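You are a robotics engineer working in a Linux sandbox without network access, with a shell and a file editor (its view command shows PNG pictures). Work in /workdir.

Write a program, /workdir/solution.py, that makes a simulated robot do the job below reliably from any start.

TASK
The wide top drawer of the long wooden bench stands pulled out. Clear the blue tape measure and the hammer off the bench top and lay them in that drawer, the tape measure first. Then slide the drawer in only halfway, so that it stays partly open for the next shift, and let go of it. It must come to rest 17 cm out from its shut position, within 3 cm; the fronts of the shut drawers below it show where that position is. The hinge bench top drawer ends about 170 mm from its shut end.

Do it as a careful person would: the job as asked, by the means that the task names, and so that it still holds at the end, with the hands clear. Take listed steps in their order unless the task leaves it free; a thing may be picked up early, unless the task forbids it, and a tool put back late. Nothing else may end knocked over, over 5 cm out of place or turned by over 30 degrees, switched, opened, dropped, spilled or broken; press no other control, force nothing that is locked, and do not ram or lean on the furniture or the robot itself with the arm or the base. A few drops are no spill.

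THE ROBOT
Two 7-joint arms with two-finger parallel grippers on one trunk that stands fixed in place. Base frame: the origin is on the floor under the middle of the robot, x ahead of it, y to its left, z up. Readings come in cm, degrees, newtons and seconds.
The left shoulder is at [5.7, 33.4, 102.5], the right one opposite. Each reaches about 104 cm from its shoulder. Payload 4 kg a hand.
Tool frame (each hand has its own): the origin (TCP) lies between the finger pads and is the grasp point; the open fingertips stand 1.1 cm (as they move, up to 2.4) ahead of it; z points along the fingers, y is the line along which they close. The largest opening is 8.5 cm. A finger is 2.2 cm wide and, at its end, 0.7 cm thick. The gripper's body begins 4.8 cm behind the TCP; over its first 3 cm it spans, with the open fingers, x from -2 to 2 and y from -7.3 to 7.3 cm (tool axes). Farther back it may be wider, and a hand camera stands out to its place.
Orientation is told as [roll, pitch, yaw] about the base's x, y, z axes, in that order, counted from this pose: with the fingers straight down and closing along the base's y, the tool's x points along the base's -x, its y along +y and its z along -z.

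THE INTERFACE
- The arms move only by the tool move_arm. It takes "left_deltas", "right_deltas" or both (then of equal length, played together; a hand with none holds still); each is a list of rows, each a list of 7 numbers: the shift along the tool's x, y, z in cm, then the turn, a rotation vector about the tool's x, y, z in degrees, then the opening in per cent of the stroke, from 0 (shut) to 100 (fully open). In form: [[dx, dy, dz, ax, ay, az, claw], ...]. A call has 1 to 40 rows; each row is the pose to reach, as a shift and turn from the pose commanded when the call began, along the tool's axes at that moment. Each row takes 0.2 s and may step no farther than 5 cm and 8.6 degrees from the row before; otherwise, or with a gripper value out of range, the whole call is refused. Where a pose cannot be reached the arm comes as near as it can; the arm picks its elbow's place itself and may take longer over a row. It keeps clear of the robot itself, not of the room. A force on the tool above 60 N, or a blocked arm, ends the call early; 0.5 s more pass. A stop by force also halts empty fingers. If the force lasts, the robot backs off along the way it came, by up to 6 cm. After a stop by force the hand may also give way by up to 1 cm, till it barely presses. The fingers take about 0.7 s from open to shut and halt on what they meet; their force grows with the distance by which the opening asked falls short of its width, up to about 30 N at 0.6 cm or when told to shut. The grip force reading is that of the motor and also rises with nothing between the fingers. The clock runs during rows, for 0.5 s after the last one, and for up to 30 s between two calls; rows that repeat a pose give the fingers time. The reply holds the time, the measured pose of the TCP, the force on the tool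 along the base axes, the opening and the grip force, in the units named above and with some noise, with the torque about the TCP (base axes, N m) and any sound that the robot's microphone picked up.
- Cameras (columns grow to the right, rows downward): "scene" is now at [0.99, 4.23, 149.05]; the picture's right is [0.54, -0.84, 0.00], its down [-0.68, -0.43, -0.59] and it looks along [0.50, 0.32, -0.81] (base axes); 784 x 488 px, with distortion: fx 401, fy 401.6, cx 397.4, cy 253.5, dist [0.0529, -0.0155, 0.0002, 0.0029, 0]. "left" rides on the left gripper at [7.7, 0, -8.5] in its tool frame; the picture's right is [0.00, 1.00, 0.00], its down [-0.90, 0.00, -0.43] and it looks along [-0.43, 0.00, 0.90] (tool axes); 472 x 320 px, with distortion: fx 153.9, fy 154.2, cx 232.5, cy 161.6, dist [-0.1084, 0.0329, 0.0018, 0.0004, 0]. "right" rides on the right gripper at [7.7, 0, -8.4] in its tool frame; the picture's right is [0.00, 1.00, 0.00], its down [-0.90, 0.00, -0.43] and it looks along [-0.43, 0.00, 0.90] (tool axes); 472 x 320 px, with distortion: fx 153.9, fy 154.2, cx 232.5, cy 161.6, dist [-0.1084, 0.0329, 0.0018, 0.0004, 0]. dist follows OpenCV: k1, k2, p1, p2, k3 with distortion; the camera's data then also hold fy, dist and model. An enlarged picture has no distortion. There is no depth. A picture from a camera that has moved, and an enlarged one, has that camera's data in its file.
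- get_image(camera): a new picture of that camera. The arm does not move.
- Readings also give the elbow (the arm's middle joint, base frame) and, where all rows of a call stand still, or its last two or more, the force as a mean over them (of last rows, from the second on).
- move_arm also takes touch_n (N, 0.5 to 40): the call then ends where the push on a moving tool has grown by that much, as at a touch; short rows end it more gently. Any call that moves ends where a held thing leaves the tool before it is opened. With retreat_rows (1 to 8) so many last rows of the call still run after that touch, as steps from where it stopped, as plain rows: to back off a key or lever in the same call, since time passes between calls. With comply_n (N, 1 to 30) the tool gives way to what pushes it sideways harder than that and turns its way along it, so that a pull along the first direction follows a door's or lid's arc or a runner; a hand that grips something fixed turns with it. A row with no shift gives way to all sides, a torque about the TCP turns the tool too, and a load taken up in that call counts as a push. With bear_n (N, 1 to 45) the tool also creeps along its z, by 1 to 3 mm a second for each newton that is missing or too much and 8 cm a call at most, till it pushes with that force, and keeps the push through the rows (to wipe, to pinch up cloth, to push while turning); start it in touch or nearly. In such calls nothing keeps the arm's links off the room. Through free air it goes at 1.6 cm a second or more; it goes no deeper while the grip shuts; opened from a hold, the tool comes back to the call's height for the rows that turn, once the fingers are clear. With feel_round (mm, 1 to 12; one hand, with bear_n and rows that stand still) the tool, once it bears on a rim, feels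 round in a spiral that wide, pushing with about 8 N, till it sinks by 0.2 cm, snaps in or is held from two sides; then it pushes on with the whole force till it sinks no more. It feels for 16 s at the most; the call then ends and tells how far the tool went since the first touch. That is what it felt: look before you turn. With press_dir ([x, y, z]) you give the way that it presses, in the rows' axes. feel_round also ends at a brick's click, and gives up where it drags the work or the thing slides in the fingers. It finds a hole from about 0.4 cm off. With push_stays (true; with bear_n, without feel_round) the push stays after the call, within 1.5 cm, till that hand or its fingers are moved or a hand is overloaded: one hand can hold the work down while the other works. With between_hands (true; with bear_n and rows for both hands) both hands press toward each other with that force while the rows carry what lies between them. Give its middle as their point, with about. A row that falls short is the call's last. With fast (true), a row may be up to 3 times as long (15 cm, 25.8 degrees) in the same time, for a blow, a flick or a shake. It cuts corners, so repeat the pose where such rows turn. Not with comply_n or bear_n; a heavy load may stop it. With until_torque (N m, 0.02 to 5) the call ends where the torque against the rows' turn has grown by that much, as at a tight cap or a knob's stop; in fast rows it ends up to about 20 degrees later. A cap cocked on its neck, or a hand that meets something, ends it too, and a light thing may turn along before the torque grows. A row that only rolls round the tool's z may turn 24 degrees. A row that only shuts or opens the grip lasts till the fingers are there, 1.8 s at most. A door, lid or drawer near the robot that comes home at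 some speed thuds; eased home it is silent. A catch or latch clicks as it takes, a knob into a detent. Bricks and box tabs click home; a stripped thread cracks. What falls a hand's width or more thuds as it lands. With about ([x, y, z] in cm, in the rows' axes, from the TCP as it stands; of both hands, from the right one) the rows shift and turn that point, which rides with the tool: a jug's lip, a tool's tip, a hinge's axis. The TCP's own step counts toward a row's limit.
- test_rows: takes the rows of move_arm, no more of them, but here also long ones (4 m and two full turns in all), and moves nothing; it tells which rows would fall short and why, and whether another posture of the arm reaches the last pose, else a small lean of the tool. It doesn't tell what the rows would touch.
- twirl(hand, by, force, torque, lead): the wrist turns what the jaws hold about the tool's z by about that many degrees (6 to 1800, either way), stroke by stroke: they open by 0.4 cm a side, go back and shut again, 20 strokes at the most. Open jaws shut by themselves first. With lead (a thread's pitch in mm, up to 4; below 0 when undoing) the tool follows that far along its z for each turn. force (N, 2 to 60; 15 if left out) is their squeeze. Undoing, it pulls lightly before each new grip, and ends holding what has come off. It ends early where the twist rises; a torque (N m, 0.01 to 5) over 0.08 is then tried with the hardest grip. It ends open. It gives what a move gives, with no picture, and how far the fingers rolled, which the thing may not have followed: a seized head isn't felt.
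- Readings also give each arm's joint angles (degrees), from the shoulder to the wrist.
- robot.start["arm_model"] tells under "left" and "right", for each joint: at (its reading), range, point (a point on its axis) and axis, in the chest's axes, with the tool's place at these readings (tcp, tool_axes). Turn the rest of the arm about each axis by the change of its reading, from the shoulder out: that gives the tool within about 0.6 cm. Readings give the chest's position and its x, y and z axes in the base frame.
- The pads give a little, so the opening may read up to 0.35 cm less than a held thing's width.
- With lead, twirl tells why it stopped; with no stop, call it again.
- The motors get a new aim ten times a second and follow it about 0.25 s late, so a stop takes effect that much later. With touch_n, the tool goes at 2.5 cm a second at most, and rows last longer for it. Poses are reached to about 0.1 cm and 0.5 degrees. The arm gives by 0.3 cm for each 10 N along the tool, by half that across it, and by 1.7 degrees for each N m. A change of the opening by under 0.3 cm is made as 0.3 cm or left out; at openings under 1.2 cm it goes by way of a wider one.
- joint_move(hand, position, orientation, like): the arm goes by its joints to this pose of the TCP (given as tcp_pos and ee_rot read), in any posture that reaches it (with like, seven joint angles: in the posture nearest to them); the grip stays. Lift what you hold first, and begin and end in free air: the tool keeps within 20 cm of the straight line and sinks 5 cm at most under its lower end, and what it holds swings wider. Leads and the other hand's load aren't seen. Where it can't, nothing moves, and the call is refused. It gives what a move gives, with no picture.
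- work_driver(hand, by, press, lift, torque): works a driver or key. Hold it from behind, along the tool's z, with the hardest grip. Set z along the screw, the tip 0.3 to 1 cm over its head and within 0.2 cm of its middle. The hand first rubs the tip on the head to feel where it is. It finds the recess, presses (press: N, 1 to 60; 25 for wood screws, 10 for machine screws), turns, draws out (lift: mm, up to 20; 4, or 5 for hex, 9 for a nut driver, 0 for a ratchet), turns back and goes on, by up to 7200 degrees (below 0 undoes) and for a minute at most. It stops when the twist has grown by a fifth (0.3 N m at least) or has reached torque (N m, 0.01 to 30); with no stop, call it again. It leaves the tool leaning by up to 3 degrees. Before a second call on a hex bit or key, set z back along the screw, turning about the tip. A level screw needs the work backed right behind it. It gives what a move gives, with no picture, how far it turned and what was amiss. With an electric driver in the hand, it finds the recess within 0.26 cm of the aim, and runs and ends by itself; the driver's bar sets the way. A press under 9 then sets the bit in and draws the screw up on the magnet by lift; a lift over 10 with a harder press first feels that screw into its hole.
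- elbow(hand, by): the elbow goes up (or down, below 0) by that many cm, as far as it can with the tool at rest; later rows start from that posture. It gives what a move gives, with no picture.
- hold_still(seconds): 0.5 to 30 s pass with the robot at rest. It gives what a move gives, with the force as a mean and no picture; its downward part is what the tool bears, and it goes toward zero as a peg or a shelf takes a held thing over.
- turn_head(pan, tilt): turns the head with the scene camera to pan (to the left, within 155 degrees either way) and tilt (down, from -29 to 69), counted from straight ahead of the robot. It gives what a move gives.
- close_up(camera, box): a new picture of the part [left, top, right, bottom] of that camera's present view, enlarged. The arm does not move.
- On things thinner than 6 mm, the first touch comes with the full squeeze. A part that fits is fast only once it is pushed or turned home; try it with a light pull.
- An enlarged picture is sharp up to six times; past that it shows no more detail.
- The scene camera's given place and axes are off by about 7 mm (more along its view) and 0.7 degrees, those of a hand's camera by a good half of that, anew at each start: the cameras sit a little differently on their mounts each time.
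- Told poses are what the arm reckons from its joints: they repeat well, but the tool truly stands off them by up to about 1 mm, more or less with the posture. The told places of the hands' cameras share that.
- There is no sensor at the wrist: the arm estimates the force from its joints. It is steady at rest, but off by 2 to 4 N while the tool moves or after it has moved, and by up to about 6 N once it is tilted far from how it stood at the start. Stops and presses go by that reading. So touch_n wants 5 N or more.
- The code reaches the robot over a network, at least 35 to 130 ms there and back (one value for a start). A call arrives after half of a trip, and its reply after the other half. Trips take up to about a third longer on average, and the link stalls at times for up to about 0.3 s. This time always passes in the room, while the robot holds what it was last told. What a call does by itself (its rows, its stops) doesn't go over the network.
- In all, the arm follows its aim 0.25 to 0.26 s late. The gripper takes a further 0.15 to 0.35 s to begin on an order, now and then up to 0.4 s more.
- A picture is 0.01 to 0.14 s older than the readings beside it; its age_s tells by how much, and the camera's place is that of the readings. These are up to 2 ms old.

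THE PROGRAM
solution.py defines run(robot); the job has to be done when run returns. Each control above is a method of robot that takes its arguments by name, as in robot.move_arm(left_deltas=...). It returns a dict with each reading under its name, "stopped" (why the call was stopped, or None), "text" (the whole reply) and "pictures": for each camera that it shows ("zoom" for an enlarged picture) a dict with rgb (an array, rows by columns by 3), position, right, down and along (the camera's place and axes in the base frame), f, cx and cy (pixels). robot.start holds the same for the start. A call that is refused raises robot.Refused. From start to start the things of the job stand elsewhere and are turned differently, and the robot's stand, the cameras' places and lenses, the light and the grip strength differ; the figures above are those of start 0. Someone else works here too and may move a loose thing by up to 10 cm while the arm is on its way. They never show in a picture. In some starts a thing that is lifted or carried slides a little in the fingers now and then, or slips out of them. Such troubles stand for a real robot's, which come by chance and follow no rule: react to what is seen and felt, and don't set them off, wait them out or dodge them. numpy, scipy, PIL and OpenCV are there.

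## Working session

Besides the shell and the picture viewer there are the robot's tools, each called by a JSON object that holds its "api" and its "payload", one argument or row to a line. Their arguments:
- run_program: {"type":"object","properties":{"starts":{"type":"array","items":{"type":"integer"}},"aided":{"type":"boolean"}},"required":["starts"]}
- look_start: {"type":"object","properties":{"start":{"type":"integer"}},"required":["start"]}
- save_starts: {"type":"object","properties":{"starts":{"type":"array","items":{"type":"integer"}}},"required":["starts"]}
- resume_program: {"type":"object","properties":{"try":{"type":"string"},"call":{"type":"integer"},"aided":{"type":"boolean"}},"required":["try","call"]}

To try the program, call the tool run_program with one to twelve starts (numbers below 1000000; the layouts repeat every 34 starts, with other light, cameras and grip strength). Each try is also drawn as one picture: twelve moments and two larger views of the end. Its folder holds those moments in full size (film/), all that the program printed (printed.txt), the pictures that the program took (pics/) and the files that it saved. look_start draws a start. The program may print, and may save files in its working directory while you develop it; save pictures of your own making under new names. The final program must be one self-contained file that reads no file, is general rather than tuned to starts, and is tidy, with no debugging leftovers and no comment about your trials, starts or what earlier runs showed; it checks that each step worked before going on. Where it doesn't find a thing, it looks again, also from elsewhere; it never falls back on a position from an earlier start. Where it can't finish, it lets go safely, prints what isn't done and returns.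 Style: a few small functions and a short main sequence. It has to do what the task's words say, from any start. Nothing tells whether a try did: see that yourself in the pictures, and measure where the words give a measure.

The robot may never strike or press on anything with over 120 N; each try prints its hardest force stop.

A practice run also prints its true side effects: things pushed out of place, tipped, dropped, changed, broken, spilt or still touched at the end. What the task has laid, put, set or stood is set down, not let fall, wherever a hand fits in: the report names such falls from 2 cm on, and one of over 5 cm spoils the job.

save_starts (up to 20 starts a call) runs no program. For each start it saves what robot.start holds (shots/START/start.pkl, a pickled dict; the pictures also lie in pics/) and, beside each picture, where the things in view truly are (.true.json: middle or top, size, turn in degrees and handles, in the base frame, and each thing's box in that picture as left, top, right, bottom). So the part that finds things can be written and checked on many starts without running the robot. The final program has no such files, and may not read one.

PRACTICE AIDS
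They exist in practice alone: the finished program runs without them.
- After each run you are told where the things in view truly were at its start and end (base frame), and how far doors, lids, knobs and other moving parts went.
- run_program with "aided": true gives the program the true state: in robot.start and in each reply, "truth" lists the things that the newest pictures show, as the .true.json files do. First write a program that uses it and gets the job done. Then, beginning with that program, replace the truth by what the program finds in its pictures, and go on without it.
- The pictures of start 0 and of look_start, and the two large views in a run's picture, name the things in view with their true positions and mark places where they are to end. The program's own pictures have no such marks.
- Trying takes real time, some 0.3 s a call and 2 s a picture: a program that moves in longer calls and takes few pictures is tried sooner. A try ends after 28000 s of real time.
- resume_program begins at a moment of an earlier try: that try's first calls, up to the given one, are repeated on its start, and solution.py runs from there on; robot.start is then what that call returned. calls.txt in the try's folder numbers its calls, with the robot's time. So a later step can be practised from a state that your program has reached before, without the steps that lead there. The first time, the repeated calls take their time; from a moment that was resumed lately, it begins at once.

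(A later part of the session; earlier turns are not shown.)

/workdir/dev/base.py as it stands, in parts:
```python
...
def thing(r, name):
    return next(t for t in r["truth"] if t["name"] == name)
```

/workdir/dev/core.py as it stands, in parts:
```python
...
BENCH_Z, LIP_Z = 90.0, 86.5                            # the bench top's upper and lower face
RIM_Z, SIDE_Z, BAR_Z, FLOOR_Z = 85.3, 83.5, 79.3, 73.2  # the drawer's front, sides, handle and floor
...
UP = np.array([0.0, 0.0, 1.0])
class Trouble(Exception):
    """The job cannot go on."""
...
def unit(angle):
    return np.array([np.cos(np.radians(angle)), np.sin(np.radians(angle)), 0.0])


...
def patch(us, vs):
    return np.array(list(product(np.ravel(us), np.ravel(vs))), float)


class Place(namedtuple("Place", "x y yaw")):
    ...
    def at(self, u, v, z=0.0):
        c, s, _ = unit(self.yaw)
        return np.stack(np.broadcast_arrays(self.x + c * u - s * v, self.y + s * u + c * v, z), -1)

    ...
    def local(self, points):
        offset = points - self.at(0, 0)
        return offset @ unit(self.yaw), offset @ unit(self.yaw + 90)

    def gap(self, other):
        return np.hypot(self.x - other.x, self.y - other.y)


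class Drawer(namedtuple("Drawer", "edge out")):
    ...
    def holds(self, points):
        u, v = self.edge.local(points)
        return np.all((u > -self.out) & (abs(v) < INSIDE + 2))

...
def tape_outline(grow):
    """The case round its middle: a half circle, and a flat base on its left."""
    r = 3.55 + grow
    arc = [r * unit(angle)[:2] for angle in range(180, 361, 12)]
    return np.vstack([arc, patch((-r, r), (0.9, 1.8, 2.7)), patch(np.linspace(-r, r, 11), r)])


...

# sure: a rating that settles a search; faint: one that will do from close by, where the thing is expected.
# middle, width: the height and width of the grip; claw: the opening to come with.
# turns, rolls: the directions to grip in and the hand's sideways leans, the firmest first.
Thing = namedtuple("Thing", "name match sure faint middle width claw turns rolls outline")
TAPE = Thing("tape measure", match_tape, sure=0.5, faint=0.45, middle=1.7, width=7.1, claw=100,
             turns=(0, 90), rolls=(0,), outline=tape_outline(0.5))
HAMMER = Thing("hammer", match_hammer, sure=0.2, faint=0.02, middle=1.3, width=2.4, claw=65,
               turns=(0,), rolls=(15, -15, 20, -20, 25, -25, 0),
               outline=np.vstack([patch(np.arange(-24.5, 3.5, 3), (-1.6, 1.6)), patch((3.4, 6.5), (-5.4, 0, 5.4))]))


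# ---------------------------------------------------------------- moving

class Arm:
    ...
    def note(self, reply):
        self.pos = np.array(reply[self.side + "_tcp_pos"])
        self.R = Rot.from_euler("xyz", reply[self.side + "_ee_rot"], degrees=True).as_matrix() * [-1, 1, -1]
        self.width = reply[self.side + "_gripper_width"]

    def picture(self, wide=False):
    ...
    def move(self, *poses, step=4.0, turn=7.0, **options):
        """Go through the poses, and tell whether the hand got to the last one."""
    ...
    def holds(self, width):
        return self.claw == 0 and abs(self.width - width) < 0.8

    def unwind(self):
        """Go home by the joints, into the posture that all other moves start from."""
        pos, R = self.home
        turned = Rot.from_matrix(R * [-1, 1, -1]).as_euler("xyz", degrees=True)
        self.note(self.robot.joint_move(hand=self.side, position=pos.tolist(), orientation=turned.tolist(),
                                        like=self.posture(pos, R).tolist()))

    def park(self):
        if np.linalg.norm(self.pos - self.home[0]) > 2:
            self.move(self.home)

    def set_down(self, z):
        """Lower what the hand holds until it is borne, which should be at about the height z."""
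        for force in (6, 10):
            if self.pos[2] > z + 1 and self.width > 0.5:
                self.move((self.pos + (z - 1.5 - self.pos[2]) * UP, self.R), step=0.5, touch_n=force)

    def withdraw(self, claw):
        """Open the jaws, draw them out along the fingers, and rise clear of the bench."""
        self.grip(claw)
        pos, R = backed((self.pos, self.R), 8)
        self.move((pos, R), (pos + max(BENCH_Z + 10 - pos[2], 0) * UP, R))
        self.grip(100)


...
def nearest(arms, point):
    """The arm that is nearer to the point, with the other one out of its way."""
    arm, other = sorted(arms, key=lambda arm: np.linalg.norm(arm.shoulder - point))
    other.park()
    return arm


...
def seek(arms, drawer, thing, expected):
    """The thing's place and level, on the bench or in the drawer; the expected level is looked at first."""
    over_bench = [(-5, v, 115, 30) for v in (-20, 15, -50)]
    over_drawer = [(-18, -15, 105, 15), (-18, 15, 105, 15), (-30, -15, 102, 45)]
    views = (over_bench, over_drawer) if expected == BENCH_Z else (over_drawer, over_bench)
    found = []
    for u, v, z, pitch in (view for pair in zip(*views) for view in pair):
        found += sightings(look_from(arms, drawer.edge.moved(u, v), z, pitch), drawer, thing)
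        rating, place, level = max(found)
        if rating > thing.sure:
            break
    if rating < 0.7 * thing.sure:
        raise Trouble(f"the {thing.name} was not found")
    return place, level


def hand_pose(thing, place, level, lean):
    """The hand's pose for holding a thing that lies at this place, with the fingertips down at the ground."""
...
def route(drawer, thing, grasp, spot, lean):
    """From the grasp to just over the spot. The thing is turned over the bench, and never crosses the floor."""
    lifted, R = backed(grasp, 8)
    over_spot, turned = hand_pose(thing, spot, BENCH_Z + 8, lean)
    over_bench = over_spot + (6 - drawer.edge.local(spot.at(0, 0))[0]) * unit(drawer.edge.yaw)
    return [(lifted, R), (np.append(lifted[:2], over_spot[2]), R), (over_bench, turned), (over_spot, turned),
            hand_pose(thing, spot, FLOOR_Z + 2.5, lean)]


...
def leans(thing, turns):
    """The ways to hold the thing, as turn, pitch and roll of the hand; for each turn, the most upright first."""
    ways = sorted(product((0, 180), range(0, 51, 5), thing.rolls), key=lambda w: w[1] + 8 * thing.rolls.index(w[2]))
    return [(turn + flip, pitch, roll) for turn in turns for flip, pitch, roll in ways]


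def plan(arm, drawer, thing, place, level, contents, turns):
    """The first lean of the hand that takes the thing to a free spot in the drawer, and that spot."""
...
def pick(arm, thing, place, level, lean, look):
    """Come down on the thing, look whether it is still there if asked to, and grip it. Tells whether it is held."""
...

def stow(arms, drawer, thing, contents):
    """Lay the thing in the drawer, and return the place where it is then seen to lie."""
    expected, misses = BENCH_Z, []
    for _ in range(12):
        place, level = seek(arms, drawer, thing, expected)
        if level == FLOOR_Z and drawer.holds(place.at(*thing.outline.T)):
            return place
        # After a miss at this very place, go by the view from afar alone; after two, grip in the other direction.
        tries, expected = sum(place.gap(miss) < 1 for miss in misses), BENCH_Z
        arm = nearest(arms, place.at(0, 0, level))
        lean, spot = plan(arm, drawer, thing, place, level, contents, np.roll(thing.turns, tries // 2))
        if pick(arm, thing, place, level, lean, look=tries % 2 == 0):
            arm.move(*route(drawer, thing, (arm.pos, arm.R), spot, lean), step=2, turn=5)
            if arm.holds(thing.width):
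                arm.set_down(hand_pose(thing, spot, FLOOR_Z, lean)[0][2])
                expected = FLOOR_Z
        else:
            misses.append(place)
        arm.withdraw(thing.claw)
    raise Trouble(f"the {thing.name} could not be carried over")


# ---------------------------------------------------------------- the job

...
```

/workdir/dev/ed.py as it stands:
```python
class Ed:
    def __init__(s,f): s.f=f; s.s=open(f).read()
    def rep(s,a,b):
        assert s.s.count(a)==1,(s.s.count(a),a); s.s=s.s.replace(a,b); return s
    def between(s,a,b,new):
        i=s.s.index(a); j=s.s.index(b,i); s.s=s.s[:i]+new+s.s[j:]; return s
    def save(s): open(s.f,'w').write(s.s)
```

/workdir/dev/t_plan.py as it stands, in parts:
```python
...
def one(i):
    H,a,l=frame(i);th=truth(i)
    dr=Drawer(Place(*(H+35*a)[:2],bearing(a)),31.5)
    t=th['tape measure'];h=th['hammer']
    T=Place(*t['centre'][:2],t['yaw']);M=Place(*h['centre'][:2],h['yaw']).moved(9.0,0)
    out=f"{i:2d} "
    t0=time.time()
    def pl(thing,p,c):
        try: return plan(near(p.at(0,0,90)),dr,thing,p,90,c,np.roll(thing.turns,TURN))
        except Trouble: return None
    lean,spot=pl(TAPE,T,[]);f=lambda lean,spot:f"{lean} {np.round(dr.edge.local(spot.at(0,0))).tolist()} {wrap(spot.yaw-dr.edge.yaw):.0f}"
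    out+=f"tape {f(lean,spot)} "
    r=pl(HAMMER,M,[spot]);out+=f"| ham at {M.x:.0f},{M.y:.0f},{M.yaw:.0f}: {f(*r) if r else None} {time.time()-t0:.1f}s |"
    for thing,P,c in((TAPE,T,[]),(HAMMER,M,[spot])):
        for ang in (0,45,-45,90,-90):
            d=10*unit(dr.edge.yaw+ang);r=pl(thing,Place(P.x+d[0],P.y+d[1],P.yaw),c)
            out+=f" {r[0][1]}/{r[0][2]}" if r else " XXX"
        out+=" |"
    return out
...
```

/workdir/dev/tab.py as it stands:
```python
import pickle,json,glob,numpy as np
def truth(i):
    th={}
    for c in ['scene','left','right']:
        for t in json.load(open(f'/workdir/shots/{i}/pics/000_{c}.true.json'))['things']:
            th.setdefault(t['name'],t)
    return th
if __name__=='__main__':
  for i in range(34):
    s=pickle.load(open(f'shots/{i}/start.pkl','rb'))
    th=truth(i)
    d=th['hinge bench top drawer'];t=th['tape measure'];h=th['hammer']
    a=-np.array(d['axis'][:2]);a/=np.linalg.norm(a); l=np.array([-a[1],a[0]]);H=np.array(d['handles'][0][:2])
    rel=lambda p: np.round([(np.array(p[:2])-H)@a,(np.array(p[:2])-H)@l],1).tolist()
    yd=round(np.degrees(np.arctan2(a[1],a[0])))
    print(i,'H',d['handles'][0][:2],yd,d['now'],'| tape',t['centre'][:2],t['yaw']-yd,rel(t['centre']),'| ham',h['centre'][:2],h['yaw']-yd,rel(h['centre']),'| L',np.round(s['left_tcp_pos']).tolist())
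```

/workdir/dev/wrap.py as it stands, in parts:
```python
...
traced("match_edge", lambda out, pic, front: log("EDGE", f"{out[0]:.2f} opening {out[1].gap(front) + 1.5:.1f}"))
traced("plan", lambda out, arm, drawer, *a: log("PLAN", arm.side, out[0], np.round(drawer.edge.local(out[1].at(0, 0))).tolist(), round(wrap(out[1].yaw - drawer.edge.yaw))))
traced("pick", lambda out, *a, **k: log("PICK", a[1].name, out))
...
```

```bash
cd /workdir/dev; python3 - <<'EOF'
from ed import Ed
e=Ed('core.py')
e.between('# sure: a rating','# ---------------------------------------------------------------- moving','''# sure: a rating that settles a search; faint: one that will do from close by, where the thing is expected.
# middle, width: the height and width of the grip; claw: the opening to come with; slant: the most pitch to carry with.
# turns, rolls: the directions to grip in and the hand's sideways leans, the firmest first.
Thing = namedtuple("Thing", "name match sure faint middle width claw slant turns rolls outline")
TAPE = Thing("tape measure", match_tape, sure=0.5, faint=0.45, middle=1.7, width=7.1, claw=100,
             slant=50, turns=(0, 90), rolls=(0,), outline=tape_outline(0.5))
HAMMER = Thing("hammer", match_hammer, sure=0.2, faint=0.02, middle=1.3, width=2.4, claw=65,
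               slant=10, turns=(0,), rolls=(15, -15, 20, -20, 0, 25, -25),
               outline=np.vstack([patch(np.arange(-24.5, 3.5, 3), (-1.6, 1.6)), patch((3.4, 6.5), (-5.4, 0, 5.4))]))


''')
e.rep('''    return [(turn + flip, pitch, roll) for turn in turns for flip, pitch, roll in ways]''',
'''    return [(turn + flip, pitch, roll) for turn in turns for flip, pitch, roll in ways
            if roll == 0 or pitch + abs(roll) <= 25]  # more of both would leave a fingertip too high''')
e.rep("hand_pose(thing, spot, FLOOR_Z + 2.5, lean)]","hand_pose(thing, spot, FLOOR_Z + 4, lean)]")
e.rep('''        self.width = reply[self.side + "_gripper_width"]
''','''        self.width, self.joints = reply[self.side + "_gripper_width"], reply[self.side + "_joint angles"]
''')
e.rep('''    """The arm that is nearer to the point, with the other one out of its way."""
    arm, other = sorted(arms, key=lambda arm: np.linalg.norm(arm.shoulder - point))
    other.park()
''','''    """The arm that is nearer to the point, with its elbow up and the other arm out of its way."""
    arm, other = sorted(arms, key=lambda arm: np.linalg.norm(arm.shoulder - point))
    other.park()
    if arm.joints[1] < -15 or abs(arm.joints[2]) > 65 or arm.joints[5] < 0:
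        arm.unwind()
''')
e.rep('''    over_drawer = [(-18, -15, 105, 15), (-18, 15, 105, 15), (-30, -15, 102, 45)]
''','''    over_drawer = [(-18, v, 105, 15) for v in (-15, 15, -35)]
''')
e.between('def stow(','# ---------------------------------------------------------------- the job','''def carry(arm, drawer, thing, spot, lean):
    """Take the held thing to its spot and set it down. Tells whether it stayed in the hand so far."""
    arm.move(*route(drawer, thing, (arm.pos, arm.R), spot, lean), step=2, turn=5)
    arm.set_down(hand_pose(thing, spot, FLOOR_Z, lean)[0][2])
    return arm.holds(thing.width)


def draw_nearer(arm, drawer):
    """Slide the held thing toward the bench's edge, where the hand can take it more upright."""
    lifted = arm.pos + 0.3 * UP
    shift = (7 - drawer.edge.local(lifted)[0]) * unit(drawer.edge.yaw)
    arm.move((lifted, arm.R), (lifted + shift, arm.R), step=0.5, touch_n=15)


def stow(arms, drawer, thing, contents):
    """Lay the thing in the drawer, and return the place where it is then seen to lie."""
    expected, misses = BENCH_Z, []
    for _ in range(12):
        place, level = seek(arms, drawer, thing, expected)
        if level == FLOOR_Z and drawer.holds(place.at(*thing.outline.T)):
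            return place
        # After a miss at this very place, go by the view from afar alone; after two, grip in the other direction.
        tries, expected = sum(place.gap(miss) < 1 for miss in misses), BENCH_Z
        arm = nearest(arms, place.at(0, 0, level))
        lean, spot = plan(arm, drawer, thing, place, level, contents, np.roll(thing.turns, tries // 2))
        if not pick(arm, thing, place, level, lean, look=tries % 2 == 0):
            misses.append(place)
        elif lean[1] > thing.slant and drawer.edge.local(arm.pos)[0] > 10:
            draw_nearer(arm, drawer)
        elif carry(arm, drawer, thing, spot, lean):
            expected = FLOOR_Z
        arm.withdraw(thing.claw)
    raise Trouble(f"the {thing.name} could not be carried over")


''')
e.rep("if self.pos[2] > z + 1 and self.width > 0.5:","if self.pos[2] > z + 1 and self.width > 0.5 and not self.lost:") if 0 else None
e.save()
Ed('wrap.py').rep('arm.side, out[0],','arm.side, tuple(map(int, out[0])),').save()
Ed('t_plan.py').rep('f"{lean} ','f"{tuple(map(int,lean))} ').save()
EOF
python3 t_plan.py 0 | cut -d'|' -f2,4
```

```text
 ham at 84,37,0: (0, 20, 0) [-11.0, -16.0] -60 0.4s | 35/0 35/0 30/0 20/0 20/0 
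 ham at 74,50,90: (180, 0, 15) [-14.0, 4.0] 105 0.5s | 0/-25 5/-20 10/-15 0/15 0/15 
 ham at 80,29,-88: (0, 0, 15) [-11.0, -4.0] -90 0.6s | XXX 0/-25 0/-25 0/15 5/15 
 ham at 68,46,-88: (0, 0, 15) [-11.0, 8.0] -75 0.3s | 0/15 0/15 0/15 0/15 0/15 
 ham at 79,30,-11: (0, 10, 15) [-11.0, -4.0] -75 0.3s | 30/0 25/0 25/0 10/15 15/0 
 ham at 79,28,-11: (0, 15, 0) [-14.0, -12.0] -90 0.6s | 30/0 25/0 25/0 10/15 15/0 
 ham at 79,23,-12: (0, 15, 0) [-14.0, -12.0] -90 0.3s | 30/0 25/0 25/0 10/15 15/0 
 ham at 79,33,3: (0, 15, 0) [-14.0, -12.0] -90 0.3s | 30/0 25/0 25/0 15/0 10/-15 
 ham at 78,34,-87: (0, 0, 15) [-11.0, -4.0] -90 0.4s | 0/-25 0/20 0/20 0/15 0/15 
 ham at 65,-39,-44: (0, 0, 15) [-11.0, -12.0] -60 0.4s | 0/15 0/15 0/15 0/15 0/15 
 ham at 79,31,-91: (0, 0, 15) [-11.0, -8.0] -90 0.4s | 0/25 0/25 0/25 0/15 0/15 
 ham at 74,49,93: (180, 0, 15) [-14.0, 4.0] 105 0.4s | 0/-20 0/-20 0/15 0/15 0/15 
 ham at 73,50,89: (180, 0, 15) [-14.0, 4.0] 105 0.4s | 0/-20 10/-15 0/15 0/15 0/15 
 ham at 69,39,8: (0, 0, 15) [-11.0, 8.0] -75 0.6s | 15/0 10/15 10/-15 0/15 5/15 
 ham at 79,21,-1: (0, 15, 0) [-14.0, -12.0] -90 0.3s | 30/0 25/0 25/0 15/0 20/0 
 ham at 81,29,-90: (0, 0, 15) [-14.0, -12.0] -90 0.4s | XXX 0/25 XXX 0/15 0/20 
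 ham at 72,53,92: (180, 0, 15) [-14.0, 4.0] 105 0.5s | 0/-20 0/-20 0/15 0/15 0/15 
 ham at 74,28,-14: (0, 5, 15) [-11.0, -0.0] -75 0.5s | 20/0 15/0 20/0 5/15 10/15 
 ham at 77,22,-89: (0, 0, 15) [-11.0, -4.0] -90 0.4s | 0/-25 0/20 0/-25 0/15 0/15 
 ham at 78,25,-89: (0, 0, 15) [-11.0, -4.0] -90 0.3s | XXX 0/20 0/-25 0/15 0/15 
 ham at 68,32,-90: (0, 0, 15) [-11.0, 8.0] -75 0.4s | 0/15 0/15 0/15 0/15 0/15 
 ham at 73,28,-91: (0, 0, 15) [-11.0, -0.0] -75 0.4s | 0/20 0/15 0/15 0/15 0/15 
 ham at 80,27,-12: (0, 15, 0) [-14.0, -12.0] -90 0.5s | 30/0 25/0 25/0 10/15 15/0 
 ham at 73,53,90: (180, 0, 15) [-14.0, 4.0] 105 0.5s | 5/-20 5/-20 0/15 0/15 0/15 
 ham at 79,24,-84: (0, 0, 15) [-11.0, -0.0] -75 0.4s | XXX 0/-25 0/-25 0/15 5/15 
 ham at 73,32,-93: (0, 0, 15) [-11.0, -0.0] -75 0.3s | 0/20 0/15 0/15 0/15 0/15 
 ham at 84,32,24: (0, 20, 0) [-11.0, -16.0] -60 0.4s | 40/0 35/0 40/0 20/0 25/0 
 ham at 74,34,8: (0, 10, 15) [-11.0, -4.0] -60 0.3s | 20/0 15/0 15/0 10/15 5/-15 
 ham at 68,36,-165: (180, 5, 15) [-17.0, -12.0] -105 0.3s | 10/-15 10/-15 5/-15 5/15 5/15 
 ham at 73,31,-165: (180, 10, 15) [-17.0, -8.0] -120 0.3s | 20/0 15/0 10/-15 10/15 0/-15 
 ham at 73,31,-165: (180, 10, 15) [-17.0, -8.0] -120 0.3s | 20/0 15/0 10/-15 10/15 0/-15 
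 ham at 73,31,-165: (180, 10, 15) [-17.0, -8.0] -120 0.3s | 20/0 15/0 10/-15 10/15 0/-15 
 ham at 73,31,-165: (180, 10, 15) [-17.0, -8.0] -120 0.3s | 20/0 15/0 10/-15 10/15 0/-15 
 ham at 73,31,-165: (180, 10, 15) [-17.0, -8.0] -120 0.3s | 20/0 15/0 10/-15 10/15 0/-15 
```

```bash
cd /workdir/dev; wc core.py; cat core.py
```

```text
  593  3762 28976 core.py
"""Lay the tape measure and the hammer in the bench's open top drawer, then leave the drawer 17 cm out.

Lengths are in cm and angles in degrees, in the robot's base frame.
"""
from collections import namedtuple
from itertools import product

import cv2
import numpy as np
from scipy.spatial.transform import Rotation as Rot

OPENING = 17.0
BENCH_Z, LIP_Z = 90.0, 86.5                            # the bench top's upper and lower face
RIM_Z, SIDE_Z, BAR_Z, FLOOR_Z = 85.3, 83.5, 79.3, 73.2  # the drawer's front, sides, handle and floor
OVERHANG = 1.5                         # of the bench top, beyond the shut fronts
BAR_OUT, WALL, INSIDE = 3.5, 2.8, 42.2  # the handle's stand-off, the front's thickness, half the drawer's inner width
UPPER_ARM, FOREARM, HAND = 42.1, 31.4, 31.0
HAND_POINTS = np.array([(x, s * y, z) for s in (1, -1) for x, y, z in (
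    (0, 5, 0), (0, 7.3, -5), (10.5, 2.2, -9), (8, 4.5, -20), (-3.5, 3.5, -12), (-3.5, 3.5, -18), (-3.5, 3.5, -25))])
UP = np.array([0.0, 0.0, 1.0])


class Trouble(Exception):
    """The job cannot go on."""


# ---------------------------------------------------------------- geometry

def unit(angle):
    return np.array([np.cos(np.radians(angle)), np.sin(np.radians(angle)), 0.0])


def bearing(vector):
    return np.degrees(np.arctan2(vector[1], vector[0]))


def wrap(angle):
    return (angle + 180) % 360 - 180


def attitude(heading, pitch=0.0, roll=0.0):
    """Tool axes with the camera's side toward heading, the fingers tipped that way by pitch and leftward by roll."""
    return Rot.from_euler("ZXY", [heading, roll, -pitch], degrees=True).as_matrix() * [1, -1, -1]


def patch(us, vs):
    return np.array(list(product(np.ravel(us), np.ravel(vs))), float)


class Place(namedtuple("Place", "x y yaw")):
    """A position and direction on the floor plan; u runs along the direction and v to its left."""

    def at(self, u, v, z=0.0):
        c, s, _ = unit(self.yaw)
        return np.stack(np.broadcast_arrays(self.x + c * u - s * v, self.y + s * u + c * v, z), -1)

    def moved(self, u, v, turn=0.0):
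        return Place(*self.at(u, v)[:2], self.yaw + turn)

    def local(self, points):
        offset = points - self.at(0, 0)
        return offset @ unit(self.yaw), offset @ unit(self.yaw + 90)

    def gap(self, other):
        return np.hypot(self.x - other.x, self.y - other.y)


class Drawer(namedtuple("Drawer", "edge out")):
    """The bench's edge over the drawer's middle, facing inward, and how far the front stands out from it."""

    def holds(self, points):
        u, v = self.edge.local(points)
        return np.all((u > -self.out) & (abs(v) < INSIDE + 2))

    def clears(self, points, contents, margin=3.0):
        """Whether the points keep off the bench top, the drawer's walls and the things in it."""
        u, v = self.edge.local(points)
        open_floor = (u > WALL - self.out + margin) & (abs(v) < INSIDE - margin)
        top = np.where(u > -margin, BENCH_Z + margin, np.where(open_floor, FLOOR_Z, RIM_Z + margin))
        for place in contents:
            top = np.maximum(top, (FLOOR_Z + 3.5 + margin) * (np.hypot(*place.local(points)) < 5 + margin))
        return np.all(points[:, 2] > top)


# ---------------------------------------------------------------- seeing

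# Where a shape is sought: cell by cell within along and across of a place, at these turns from its direction.
Search = namedtuple("Search", "centre along across cell turns")


def colours(pic, points):
    """What the picture shows at these points, and which of them are in view."""
    rays = points - pic["position"]
    depth = np.maximum(rays @ pic["along"], 1e-3)
    x, y = (np.clip(rays @ pic[axis] / depth, -3, 3) for axis in ("right", "down"))
    k1, k2, p1, p2, k3 = pic.get("dist", np.zeros(5))
    r2 = x * x + y * y
    gain = 1 + r2 * (k1 + r2 * (k2 + r2 * k3))
    col = pic["cx"] + pic["f"] * (x * gain + 2 * p1 * x * y + p2 * (r2 + 2 * x * x))
    row = pic["cy"] + pic.get("fy", pic["f"]) * (y * gain + p1 * (r2 + 2 * y * y) + 2 * p2 * x * y)
    height, width = pic["rgb"].shape[:2]
    seen = (col > 1) & (col < width - 2) & (row > 1) & (row < height - 2) & (r2 < 4)
    if pic.get("on_hand"):  # the open jaws hide the picture's lower part
        seen &= y < np.interp(abs(x), [0.3, 0.31, 0.52, 0.72, 1.05, 2], [0.6, 0.1, 0.1, 0.36, 0.42, 1])
    maps = np.float32(col), np.float32(row)
    return cv2.remap(np.float32(pic["rgb"]), *maps, cv2.INTER_LINEAR, borderMode=cv2.BORDER_REPLICATE), seen


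class TopView:
    """A picture laid flat on the level z, over the area of a search and a shape's reach beyond it."""

    def __init__(self, pic, search, reach, z):
        self.search, self.cell, self.border = search, search.cell, int(reach / search.cell) + 1
        counts = [int(half / self.cell) + self.border for half in (search.along, search.across)]
        us, vs = (self.cell * np.arange(-count, count + 1) for count in counts)
        points = search.centre.at(us[None], vs[:, None], z)
        self.points = points[self.border:-self.border, self.border:-self.border]
        self.rgb, self.seen = colours(pic, points)

    def blur(self, layer, cm):
        return cv2.GaussianBlur(layer, (0, 0), cm / self.cell)

    def shade(self, blur):
        """The logarithms of red, green and blue; their differences stay the same in light and shadow."""
        return self.blur(np.log(self.rgb + 10), blur).transpose(2, 0, 1)

    def edges(self, blur, faint):
        """Edges as complex numbers: their strength (0 to 1), at twice the angle of their normal."""
        across, along = np.gradient(self.shade(blur), self.cell, axis=(1, 2))
        slope = along + 1j * across
        return np.complex64(self.seen * (slope * slope).mean(0) / ((abs(slope) ** 2).mean(0) + faint ** 2))

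    def ridges(self, blur, surround, full):
        """How much brighter (up to 1) or darker (down to -1) each spot is than its surroundings."""
        return self.seen * np.clip((self.shade(blur)[0] - self.shade(surround)[0]) / full, -1, 1)

    def coolness(self, surround):
        """How much bluer each spot is than the wood round it."""
        red, _, blue = self.shade(0.15)
        ground = cv2.medianBlur(np.uint8(np.clip(150 * (red - blue), 0, 255)), int(surround / self.cell) | 1) / 150
        return self.seen * (ground - (red - blue))

    def mean(self, layer, shape, turn):
        """For every place sought, the layer's mean over the shape set down there."""
        layer, (rows, cols) = np.float32(layer), self.points.shape[:2]
        corners = np.rint(Place(0, 0, turn).at(*shape.T) / self.cell).astype(int) + self.border
        return sum(layer[y:y + rows, x:x + cols] for x, y, _ in corners) / len(shape)

    def best(self, rate):
        """The highest rating and its place."""
        found = []
        for turn in self.search.turns:
            scores = rate(turn)
            x, y, _ = self.points.reshape(-1, 3)[scores.argmax()]
            found.append((scores.max(), Place(x, y, self.search.centre.yaw + turn)))
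        return max(found)


def facing(edges, normal):
    return (edges * np.complex64(np.exp(-2j * np.radians(normal)))).real


def match_front(pics, search):
    """The middle of the drawer's front: a bright rim, with two side walls and a bare floor behind it."""
    across, back = np.arange(-44, 45, 2), np.arange(4, 30, 2)
    levels = [[TopView(pic, search, 54, z) for pic in pics] for z in (RIM_Z, SIDE_Z, FLOOR_Z)]
    front, sides, floor = (sum(view.edges(max(0.7 * search.cell, 0.3), 0.15) for view in views) for views in levels)
    rim, view = sum(view.ridges(0.3, 1.25, 0.2) for view in levels[0]), levels[0][0]
    return view.best(lambda turn: view.mean(facing(front, turn), patch((0, 1.6), across), turn)
                     + view.mean(rim, patch((0.5, 1.1), across), turn)
                     + view.mean(facing(sides, turn + 90), patch(back, (-43.5, -42.4, 42.4, 43.5)), turn)
                     - view.mean(abs(floor), patch(back[4:11:2], across[5:-5:2]), turn))


def match_edge(pic, front):
    """The bench top's edge: the line behind the front where the drawer's yellow wood gives way to a redder one."""
    view = TopView(pic, Search(front.moved(26, 0), 18, 0, 0.25, [0]), 36, LIP_Z)
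    red, green, _ = view.shade(0.3)
    step = view.seen * np.tanh(np.gradient(red - green, view.cell, axis=1) / 0.08)
    return view.best(lambda turn: view.mean(step, patch(0, np.arange(-35, 36)), turn))


def tape_outline(grow):
    """The case round its middle: a half circle, and a flat base on its left."""
    r = 3.55 + grow
    arc = [r * unit(angle)[:2] for angle in range(180, 361, 12)]
    return np.vstack([arc, patch((-r, r), (0.9, 1.8, 2.7)), patch(np.linspace(-r, r, 11), r)])


def match_tape(pic, search, level):
    """The tape measure: blue just inside its outline, and not blue just outside it."""
    view, below = (TopView(pic, search, 9, level + z) for z in (3.3, 0.3))
    top, bottom = (np.clip((each.coolness(16) - 0.1) / 0.6, 0, 1) for each in (view, below))
    footprint = np.minimum(top, bottom)
    return view.best(lambda turn: view.mean(top, tape_outline(-0.35), turn)
                     - view.mean(footprint, tape_outline(0.35), turn))


def match_hammer(pic, search, level):
    """The hammer's balance point, facing its head: a steel bar across the end of a wooden handle."""
    view = TopView(pic, search, 25, level + 1.4)
    red, _, blue = view.shade(0.15)
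    wood = view.seen * np.clip((red - blue) / 0.15 - 0.7, 0, 1)
    steel = np.clip(view.coolness(9) / 0.25, 0, 1)
    dark, edges = (-view.ridges(0.15, 2, 0.35)).clip(0), view.edges(0.12, 0.12)
    bar, neck, shaft = np.arange(-4.5, 4.6), np.arange(-5.1, 2.5, 1.5), np.arange(-23.1, -6, 2.5)

    def rate(turn):
        def mean(layer, us, vs, share=0.6):
            shape = patch(us, vs)
            return view.mean(layer, shape, turn) / np.maximum(view.mean(view.seen, shape, turn), share)

        def sides(us, vs, share):
            return np.minimum(mean(lines, us, vs, share), mean(lines, us, np.negative(vs), share))

        def handle(us, share):
            return sides(us, (0.8, 1.15, 1.5), share) - 0.7 * mean(lines, us, (-3.2, 3.2), share).clip(0)

        lines = facing(edges, turn + 90)
        head = (mean(steel, (4.3, 4.9, 5.5), bar) - 0.5 * mean(steel, (2.1, 7.7), bar[::3])
                - 0.5 * mean(steel, (4.3, 5.5), (-6.6, 6.6)))
        rim = sides((4.5, 5.3), (5.0, 5.4), 0.6) - mean(lines, (3.6, 6.2), (-4.3, -3.5, -2.7, 2.7, 3.5, 4.3))
        straight = np.sqrt(handle(neck, 0.5).clip(0) * (handle(shaft, 0.3) + 0.1).clip(0.05))
        wooden = mean(wood, np.arange(-23, 2, 2), (-0.8, 0.8), 0.2) ** 2 * (1 - mean(dark, neck, (-0.5, 0.5)))
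        return head.clip(0) * rim.clip(0) * straight * wooden
    return view.best(rate)


def fingertip_outline(grow):
    """Points along the edges of the open fingertips, as the hand's camera sees them, in the tool's axes."""
    inner, outer = 4.25 - grow, 4.95 + grow
    points = ([(-1.1, inner, z) for z in (0.9, 0.2, -0.5, -1.2)] + [(x, inner, 1.1) for x in (-0.7, 0, 0.7)]
              + [(1.1, y, 1.1 + 1.3 * grow) for y in (4.4, 4.6, 4.8)] + [(1.1, outer, z) for z in (0.9, 0.5)])
    return np.vstack([points, np.multiply(points, (1, -1, 1))])


def match_fingers(pic, pos, R):
    """A rating, and how far off its told place (in the tool's axes) a hand camera must sit to show the fingers so."""
    errors = np.array(list(product(np.arange(-1.5, 1.51, 0.1), repeat=3)))
    outside, inside = (colours(pic, pos + (fingertip_outline(grow) - errors[:, None]) @ R.T)[0][..., 0] + 10
                       for grow in (0.08, -0.08))
    scores = np.tanh(np.log(outside / inside) / 0.6).mean(1)
    return scores.max(), tuple(errors[scores.argmax()])


# sure: a rating that settles a search; faint: one that will do from close by, where the thing is expected.
# middle, width: the height and width of the grip; claw: the opening to come with; slant: the most pitch to carry with.
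# turns, rolls: the directions to grip in and the hand's sideways leans, the firmest first.
Thing = namedtuple("Thing", "name match sure faint middle width claw slant turns rolls outline")
TAPE = Thing("tape measure", match_tape, sure=0.5, faint=0.45, middle=1.7, width=7.1, claw=100,
             slant=50, turns=(0, 90), rolls=(0,), outline=tape_outline(0.5))
HAMMER = Thing("hammer", match_hammer, sure=0.2, faint=0.02, middle=1.3, width=2.4, claw=65,
               slant=10, turns=(0,), rolls=(15, -15, 20, -20, 0, 25, -25),
               outline=np.vstack([patch(np.arange(-24.5, 3.5, 3), (-1.6, 1.6)), patch((3.4, 6.5), (-5.4, 0, 5.4))]))


# ---------------------------------------------------------------- moving

class Arm:
    """One arm, with its last readings. A pose is a position and a matrix of tool axes."""

    def __init__(self, robot, side):
        self.robot, self.side, self.claw = robot, side, 100
        self.sign = 1 if side == "left" else -1
        self.shoulder = np.array([5.7, 33.4 * self.sign, 102.5])
        self.home = np.array([28.0, 48.0 * self.sign, 115.0]), attitude(30 * self.sign)
        self.camera_fit = 0.5, (0, 0, 0)
        self.note(robot.start)

    def note(self, reply):
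        self.pos = np.array(reply[self.side + "_tcp_pos"])
        self.R = Rot.from_euler("xyz", reply[self.side + "_ee_rot"], degrees=True).as_matrix() * [-1, 1, -1]
        self.width, self.joints = reply[self.side + "_gripper_width"], reply[self.side + "_joint angles"]

    def picture(self, wide=False):
        """A picture from the hand's camera, with the camera's place put right by the best view of the fingers."""
        if wide:
            pic = self.robot.get_image(camera=self.side)["pictures"][self.side]
        else:
            pic = self.robot.close_up(camera=self.side, box=[66, 10, 406, 240])["pictures"]["zoom"]
            self.camera_fit = max(self.camera_fit, match_fingers(pic, self.pos, self.R))
        return dict(pic, position=pic["position"] + self.R @ self.camera_fit[1], on_hand=True)

    def posture(self, pos, R):
        """The joint angles for a pose, with the elbow up; None where the wrist is too near or too far."""
        to_wrist = pos - HAND * R[:, 2] - self.shoulder
        span, azimuth = np.linalg.norm(to_wrist), bearing(to_wrist)
        if not 28 < span < 71.5:
            return None
        lift = np.arccos(to_wrist[2] / span) - np.arccos((UPPER_ARM**2 + span**2 - FOREARM**2) / (2 * UPPER_ARM * span))
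        bend = np.arccos((span**2 - UPPER_ARM**2 - FOREARM**2) / (2 * UPPER_ARM * FOREARM))
        forearm, normal = np.sin(lift + bend) * unit(azimuth) + np.cos(lift + bend) * UP, unit(azimuth + 90)
        hinge = np.cross(forearm, R[:, 2])
        twist = np.arctan2(np.cross(normal, hinge) @ forearm, normal @ hinge)
        spin = np.arctan2(-hinge @ R[:, 0], -hinge @ R[:, 1])
        angles = np.degrees([np.radians(azimuth), lift, 0, bend, twist, np.arccos(forearm @ R[:, 2]), spin])
        return angles * [-self.sign, 1, 1, 1, self.sign, 1, self.sign]

    def reaches(self, *poses):
        postures = (self.posture(*pose) for pose in poses)
        return all(q is not None and abs(q[4]) < 110 and 15 < q[5] < 112 and abs(q[6]) < 155 for q in postures)

    def path(self, poses, step=4.0, turn=7.0):
        """Short steps from the first pose through the others, turning the way that avoids the wrist's stop."""
        knots, steps = [], []
        for pos, R in poses:
            heading, roll, pitch = Rot.from_matrix(R * [1, -1, -1]).as_euler("ZXY", degrees=True)
            azimuth = bearing(pos - HAND * R[:, 2] - self.shoulder)
            knots.append(np.array([*pos, azimuth + wrap(heading - azimuth), -pitch, roll]))
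        for a, b in zip(knots, knots[1:]):
            count = int(max(np.linalg.norm((b - a)[:3]) / step, np.linalg.norm((b - a)[3:]) / turn)) + 1
            steps += [(knot[:3], attitude(*knot[3:])) for knot in np.linspace(a, b, count + 1)[1:]]
        return steps

    def move(self, *poses, step=4.0, turn=7.0, **options):
        """Go through the poses, and tell whether the hand got to the last one."""
        steps = self.path([(self.pos, self.R), *poses], step, turn)
        for first in range(0, len(steps), 40):
            rows = [[*self.R.T @ (pos - self.pos), *Rot.from_matrix(self.R.T @ R).as_rotvec(degrees=True), self.claw]
                    for pos, R in steps[first:first + 40]]
            reply = self.robot.move_arm(**{self.side + "_deltas": np.array(rows).tolist()}, **options)
            self.note(reply)
            if reply["stopped"]:
                break
        return np.linalg.norm(self.pos - steps[-1][0]) < 0.6

    def grip(self, claw):
        if claw != self.claw:
            self.claw = claw
            self.note(self.robot.move_arm(**{self.side + "_deltas": [[0] * 6 + [claw]] * 4}))

    def holds(self, width):
        return self.claw == 0 and abs(self.width - width) < 0.8

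    def unwind(self):
        """Go home by the joints, into the posture that all other moves start from."""
        pos, R = self.home
        turned = Rot.from_matrix(R * [-1, 1, -1]).as_euler("xyz", degrees=True)
        self.note(self.robot.joint_move(hand=self.side, position=pos.tolist(), orientation=turned.tolist(),
                                        like=self.posture(pos, R).tolist()))

    def park(self):
        if np.linalg.norm(self.pos - self.home[0]) > 2:
            self.move(self.home)

    def set_down(self, z):
        """Lower what the hand holds until it is borne, which should be at about the height z."""
        for force in (6, 10):
            if self.pos[2] > z + 1 and self.width > 0.5:
                self.move((self.pos + (z - 1.5 - self.pos[2]) * UP, self.R), step=0.5, touch_n=force)

    def withdraw(self, claw):
        """Open the jaws, draw them out along the fingers, and rise clear of the bench."""
        self.grip(claw)
        pos, R = backed((self.pos, self.R), 8)
        self.move((pos, R), (pos + max(BENCH_Z + 10 - pos[2], 0) * UP, R))
        self.grip(100)


def backed(pose, distance):
    return pose[0] - distance * pose[1][:, 2], pose[1]


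def nearest(arms, point):
    """The arm that is nearer to the point, with its elbow up and the other arm out of its way."""
    arm, other = sorted(arms, key=lambda arm: np.linalg.norm(arm.shoulder - point))
    other.park()
    if arm.joints[1] < -15 or abs(arm.joints[2]) > 65 or arm.joints[5] < 0:
        arm.unwind()
    return arm


def look_from(arms, place, z, pitch, wide=False):
    """A picture from over the place, or from as near to it as a hand gets."""
    pos, R = place.at(0, 0, z), attitude(place.yaw, pitch)
    arm = nearest(arms, pos)
    for share in np.arange(0, 1, 0.05):
        pose = pos + share * (arm.home[0] - pos), R
        if arm.reaches(pose):
            arm.move(pose)
            break
    return arm.picture(wide)


# ---------------------------------------------------------------- the drawer

def measure_drawer(arms, edge):
    """The drawer as seen from over a guess of the bench's edge, or None."""
    pic = look_from(arms, edge.moved(-15, 0), 110, 15, wide=True)
    rating, front = match_front([pic], Search(edge.moved(-24, 0), 18, 18, 0.25, np.arange(-5, 5.1, 0.5)))
    strength, edge = match_edge(pic, front)
    return Drawer(edge, edge.gap(front)) if rating > 1.0 and strength > 0.25 else None


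def find_drawer(robot, arms):
    start = robot.start["pictures"]
    pics = [start["scene"]] + [dict(start[arm.side], on_hand=True) for arm in arms]
    for pan in (40, 0, -40, None):
        front = match_front(pics, Search(Place(40, 0, 0), 85, 85, 0.9, range(-100, 101, 2)))[1]
        drawer = measure_drawer(arms, front.moved(30, 0))
        if drawer or pan is None:
            break
        robot.turn_head(pan=pan, tilt=50)
        pics += [robot.get_image(camera="scene")["pictures"]["scene"]] + [arm.picture(wide=True) for arm in arms]
    if not drawer:
        raise Trouble("the open drawer was not found")
    return drawer


def push_by_handle(arms, drawer, distance):
    bar = drawer.edge.at(-drawer.out - BAR_OUT, 0, BAR_Z)
    arm = nearest(arms, bar)
    for slant, side in product((45, 55, 65, 35), (1, -1)):
        R = attitude(drawer.edge.yaw + 90 * side, 0, -slant * side)
        grasp = backed((bar, R), 0.9)
        before, pushed = backed(grasp, 9), (grasp[0] + distance * unit(drawer.edge.yaw), R)
        if arm.reaches(before, grasp, pushed):
            break
    else:
        raise Trouble("the drawer's handle is out of reach")
    arm.move((before[0] + 15 * UP, R), before)
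    arm.grip(45)
    arm.move(grasp, touch_n=8)
    arm.grip(0)
    if arm.holds(1.2):
        arm.move(pushed, step=0.5, touch_n=25)
    arm.withdraw(45)


def slide_in(arms, drawer):
    for _ in range(6):
        seen = measure_drawer(arms, drawer.edge) or measure_drawer(arms, drawer.edge.moved(-4, -8))
        if not seen:
            raise Trouble("the drawer's opening could not be measured")
        excess = seen.out + OVERHANG - OPENING
        if abs(excess) < 1.5:
            return
        push_by_handle(arms, seen, excess)
    raise Trouble("the drawer would not come to rest at its opening")


# ---------------------------------------------------------------- the things

def sightings(pic, drawer, thing):
    """The thing's best rating, place and level in a picture: on the bench top, and on the drawer's open floor."""
    u, v = drawer.edge.local(pic["position"])
    near, far = WALL + 3 - drawer.out, -u * (BENCH_Z - FLOOR_Z) / (pic["position"][2] - BENCH_Z)
    areas = {BENCH_Z: (drawer.edge.moved(22, v), 22, 50),
             FLOOR_Z: (drawer.edge.moved((near + far) / 2, 0), max(far - near, 0) / 2, INSIDE - 3)}
    for level, area in areas.items():
        rough = thing.match(pic, Search(*area, 0.35, range(0, 360, 4)), level)[1]
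        yield *thing.match(pic, Search(rough, 1, 1, 0.12, np.arange(-6, 7, 1.5)), level), level


def seek(arms, drawer, thing, expected):
    """The thing's place and level, on the bench or in the drawer; the expected level is looked at first."""
    over_bench = [(-5, v, 115, 30) for v in (-20, 15, -50)]
    over_drawer = [(-18, v, 105, 15) for v in (-15, 15, -35)]
    views = (over_bench, over_drawer) if expected == BENCH_Z else (over_drawer, over_bench)
    found = []
    for u, v, z, pitch in (view for pair in zip(*views) for view in pair):
        found += sightings(look_from(arms, drawer.edge.moved(u, v), z, pitch), drawer, thing)
        rating, place, level = max(found)
        if rating > thing.sure:
            break
    if rating < 0.7 * thing.sure:
        raise Trouble(f"the {thing.name} was not found")
    return place, level


def hand_pose(thing, place, level, lean):
    """The hand's pose for holding a thing that lies at this place, with the fingertips down at the ground."""
    turn, pitch, roll = lean
    R = attitude(place.yaw + turn, pitch, roll)
    gaps = thing.width, 0.085 * thing.claw
    height = max((1.1, gap / 2 + 0.7, np.sqrt(5.7**2 - (gap / 2 - 0.6)**2) - 3.3) @ abs(R[2]) for gap in gaps)
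    return place.at(0, 0, level + thing.middle) + R[:, 2] * (height - thing.middle) / R[2, 2], R


def route(drawer, thing, grasp, spot, lean):
    """From the grasp to just over the spot. The thing is turned over the bench, and never crosses the floor."""
    lifted, R = backed(grasp, 8)
    over_spot, turned = hand_pose(thing, spot, BENCH_Z + 8, lean)
    over_bench = over_spot + (6 - drawer.edge.local(spot.at(0, 0))[0]) * unit(drawer.edge.yaw)
    return [(lifted, R), (np.append(lifted[:2], over_spot[2]), R), (over_bench, turned), (over_spot, turned),
            hand_pose(thing, spot, FLOOR_Z + 4, lean)]


def free_spots(arm, drawer, thing, place, contents):
    """Places for the thing in the drawer: first those well off its front and the bench, and near the arm."""
    def bother(spot):
        off_middle = abs(drawer.edge.local(spot.at(*thing.outline.T))[0] - middle).mean()
        return 5 * off_middle + np.hypot(*spot.local(arm.shoulder)) + 0.1 * abs(wrap(spot.yaw - place.yaw))

    middle = (WALL - drawer.out) / 2
    grid = product(middle + np.array([0, -3, 3]), range(-32, 33, 4), range(0, 360, 15))
    spots = sorted((drawer.edge.moved(*offset) for offset in grid), key=bother)
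    return [spot for spot in spots if drawer.clears(spot.at(*thing.outline.T, FLOOR_Z + 1), contents)]


def leans(thing, turns):
    """The ways to hold the thing, as turn, pitch and roll of the hand; for each turn, the most upright first."""
    ways = sorted(product((0, 180), range(0, 51, 5), thing.rolls), key=lambda w: w[1] + 8 * thing.rolls.index(w[2]))
    return [(turn + flip, pitch, roll) for turn in turns for flip, pitch, roll in ways
            if roll == 0 or pitch + abs(roll) <= 25]  # more of both would leave a fingertip too high


def plan(arm, drawer, thing, place, level, contents, turns):
    """The first lean of the hand that takes the thing to a free spot in the drawer, and that spot."""
    def fits(pose):
        return arm.reaches(pose) and drawer.clears(pose[0] + HAND_POINTS @ pose[1].T, contents)

    spots = free_spots(arm, drawer, thing, place, contents)
    for lean in leans(thing, turns):
        grasp = hand_pose(thing, place, level, lean)
        if arm.reaches(grasp, backed(grasp, 10)) and (level == BENCH_Z or fits(grasp)):
            for spot in spots:
                if fits(hand_pose(thing, spot, FLOOR_Z, lean)) and \
                        arm.reaches(*arm.path(route(drawer, thing, grasp, spot, lean), 8, 20)):
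                    return lean, spot
    raise Trouble(f"the {thing.name} lies out of reach")


def pick(arm, thing, place, level, lean, look):
    """Come down on the thing, look whether it is still there if asked to, and grip it. Tells whether it is held."""
    grasp = hand_pose(thing, place, level, lean)
    pos, R = backed(grasp, 10)
    arm.move((np.append(pos[:2], max(pos[2], BENCH_Z + 9)), R), (pos, R), backed(grasp, 4.5))
    if look:
        rating, seen = thing.match(arm.picture(), Search(place, 3, 3, 0.12, [0]), level)
        if rating < thing.faint or seen.gap(place) > 1.5:
            return False
        grasp = hand_pose(thing, Place(*np.mean([place, seen], 0)), level, lean)
    arm.grip(thing.claw)
    if arm.move(backed(grasp, 4), grasp, step=0.5, touch_n=7):
        arm.grip(0)
    return arm.holds(thing.width)


def carry(arm, drawer, thing, spot, lean):
    """Take the held thing to its spot and set it down. Tells whether it stayed in the hand so far."""
    arm.move(*route(drawer, thing, (arm.pos, arm.R), spot, lean), step=2, turn=5)
    arm.set_down(hand_pose(thing, spot, FLOOR_Z, lean)[0][2])
    return arm.holds(thing.width)


def draw_nearer(arm, drawer):
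    """Slide the held thing toward the bench's edge, where the hand can take it more upright."""
    lifted = arm.pos + 0.3 * UP
    shift = (7 - drawer.edge.local(lifted)[0]) * unit(drawer.edge.yaw)
    arm.move((lifted, arm.R), (lifted + shift, arm.R), step=0.5, touch_n=15)


def stow(arms, drawer, thing, contents):
    """Lay the thing in the drawer, and return the place where it is then seen to lie."""
    expected, misses = BENCH_Z, []
    for _ in range(12):
        place, level = seek(arms, drawer, thing, expected)
        if level == FLOOR_Z and drawer.holds(place.at(*thing.outline.T)):
            return place
        # After a miss at this very place, go by the view from afar alone; after two, grip in the other direction.
        tries, expected = sum(place.gap(miss) < 1 for miss in misses), BENCH_Z
        arm = nearest(arms, place.at(0, 0, level))
        lean, spot = plan(arm, drawer, thing, place, level, contents, np.roll(thing.turns, tries // 2))
        if not pick(arm, thing, place, level, lean, look=tries % 2 == 0):
            misses.append(place)
        elif lean[1] > thing.slant and drawer.edge.local(arm.pos)[0] > 10:
            draw_nearer(arm, drawer)
        elif carry(arm, drawer, thing, spot, lean):
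            expected = FLOOR_Z
        arm.withdraw(thing.claw)
    raise Trouble(f"the {thing.name} could not be carried over")


# ---------------------------------------------------------------- the job

def run(robot):
    arms = [Arm(robot, "left"), Arm(robot, "right")]
    to_do = ["lay the tape measure in the drawer", "lay the hammer in the drawer", "slide the drawer in halfway"]
    try:
        for arm in arms:
            arm.unwind()
        drawer, contents = find_drawer(robot, arms), []
        for thing in (TAPE, HAMMER):
            contents.append(stow(arms, drawer, thing, contents))
            to_do.pop(0)
        slide_in(arms, drawer)
    except (Trouble, robot.Refused) as why:
        print(f"Stopped: {why}. Not done: {'; '.join(to_do)}.")
        for arm in arms:
            if arm.claw == 0:
                arm.set_down(FLOOR_Z + 2)
                arm.withdraw(100)
```

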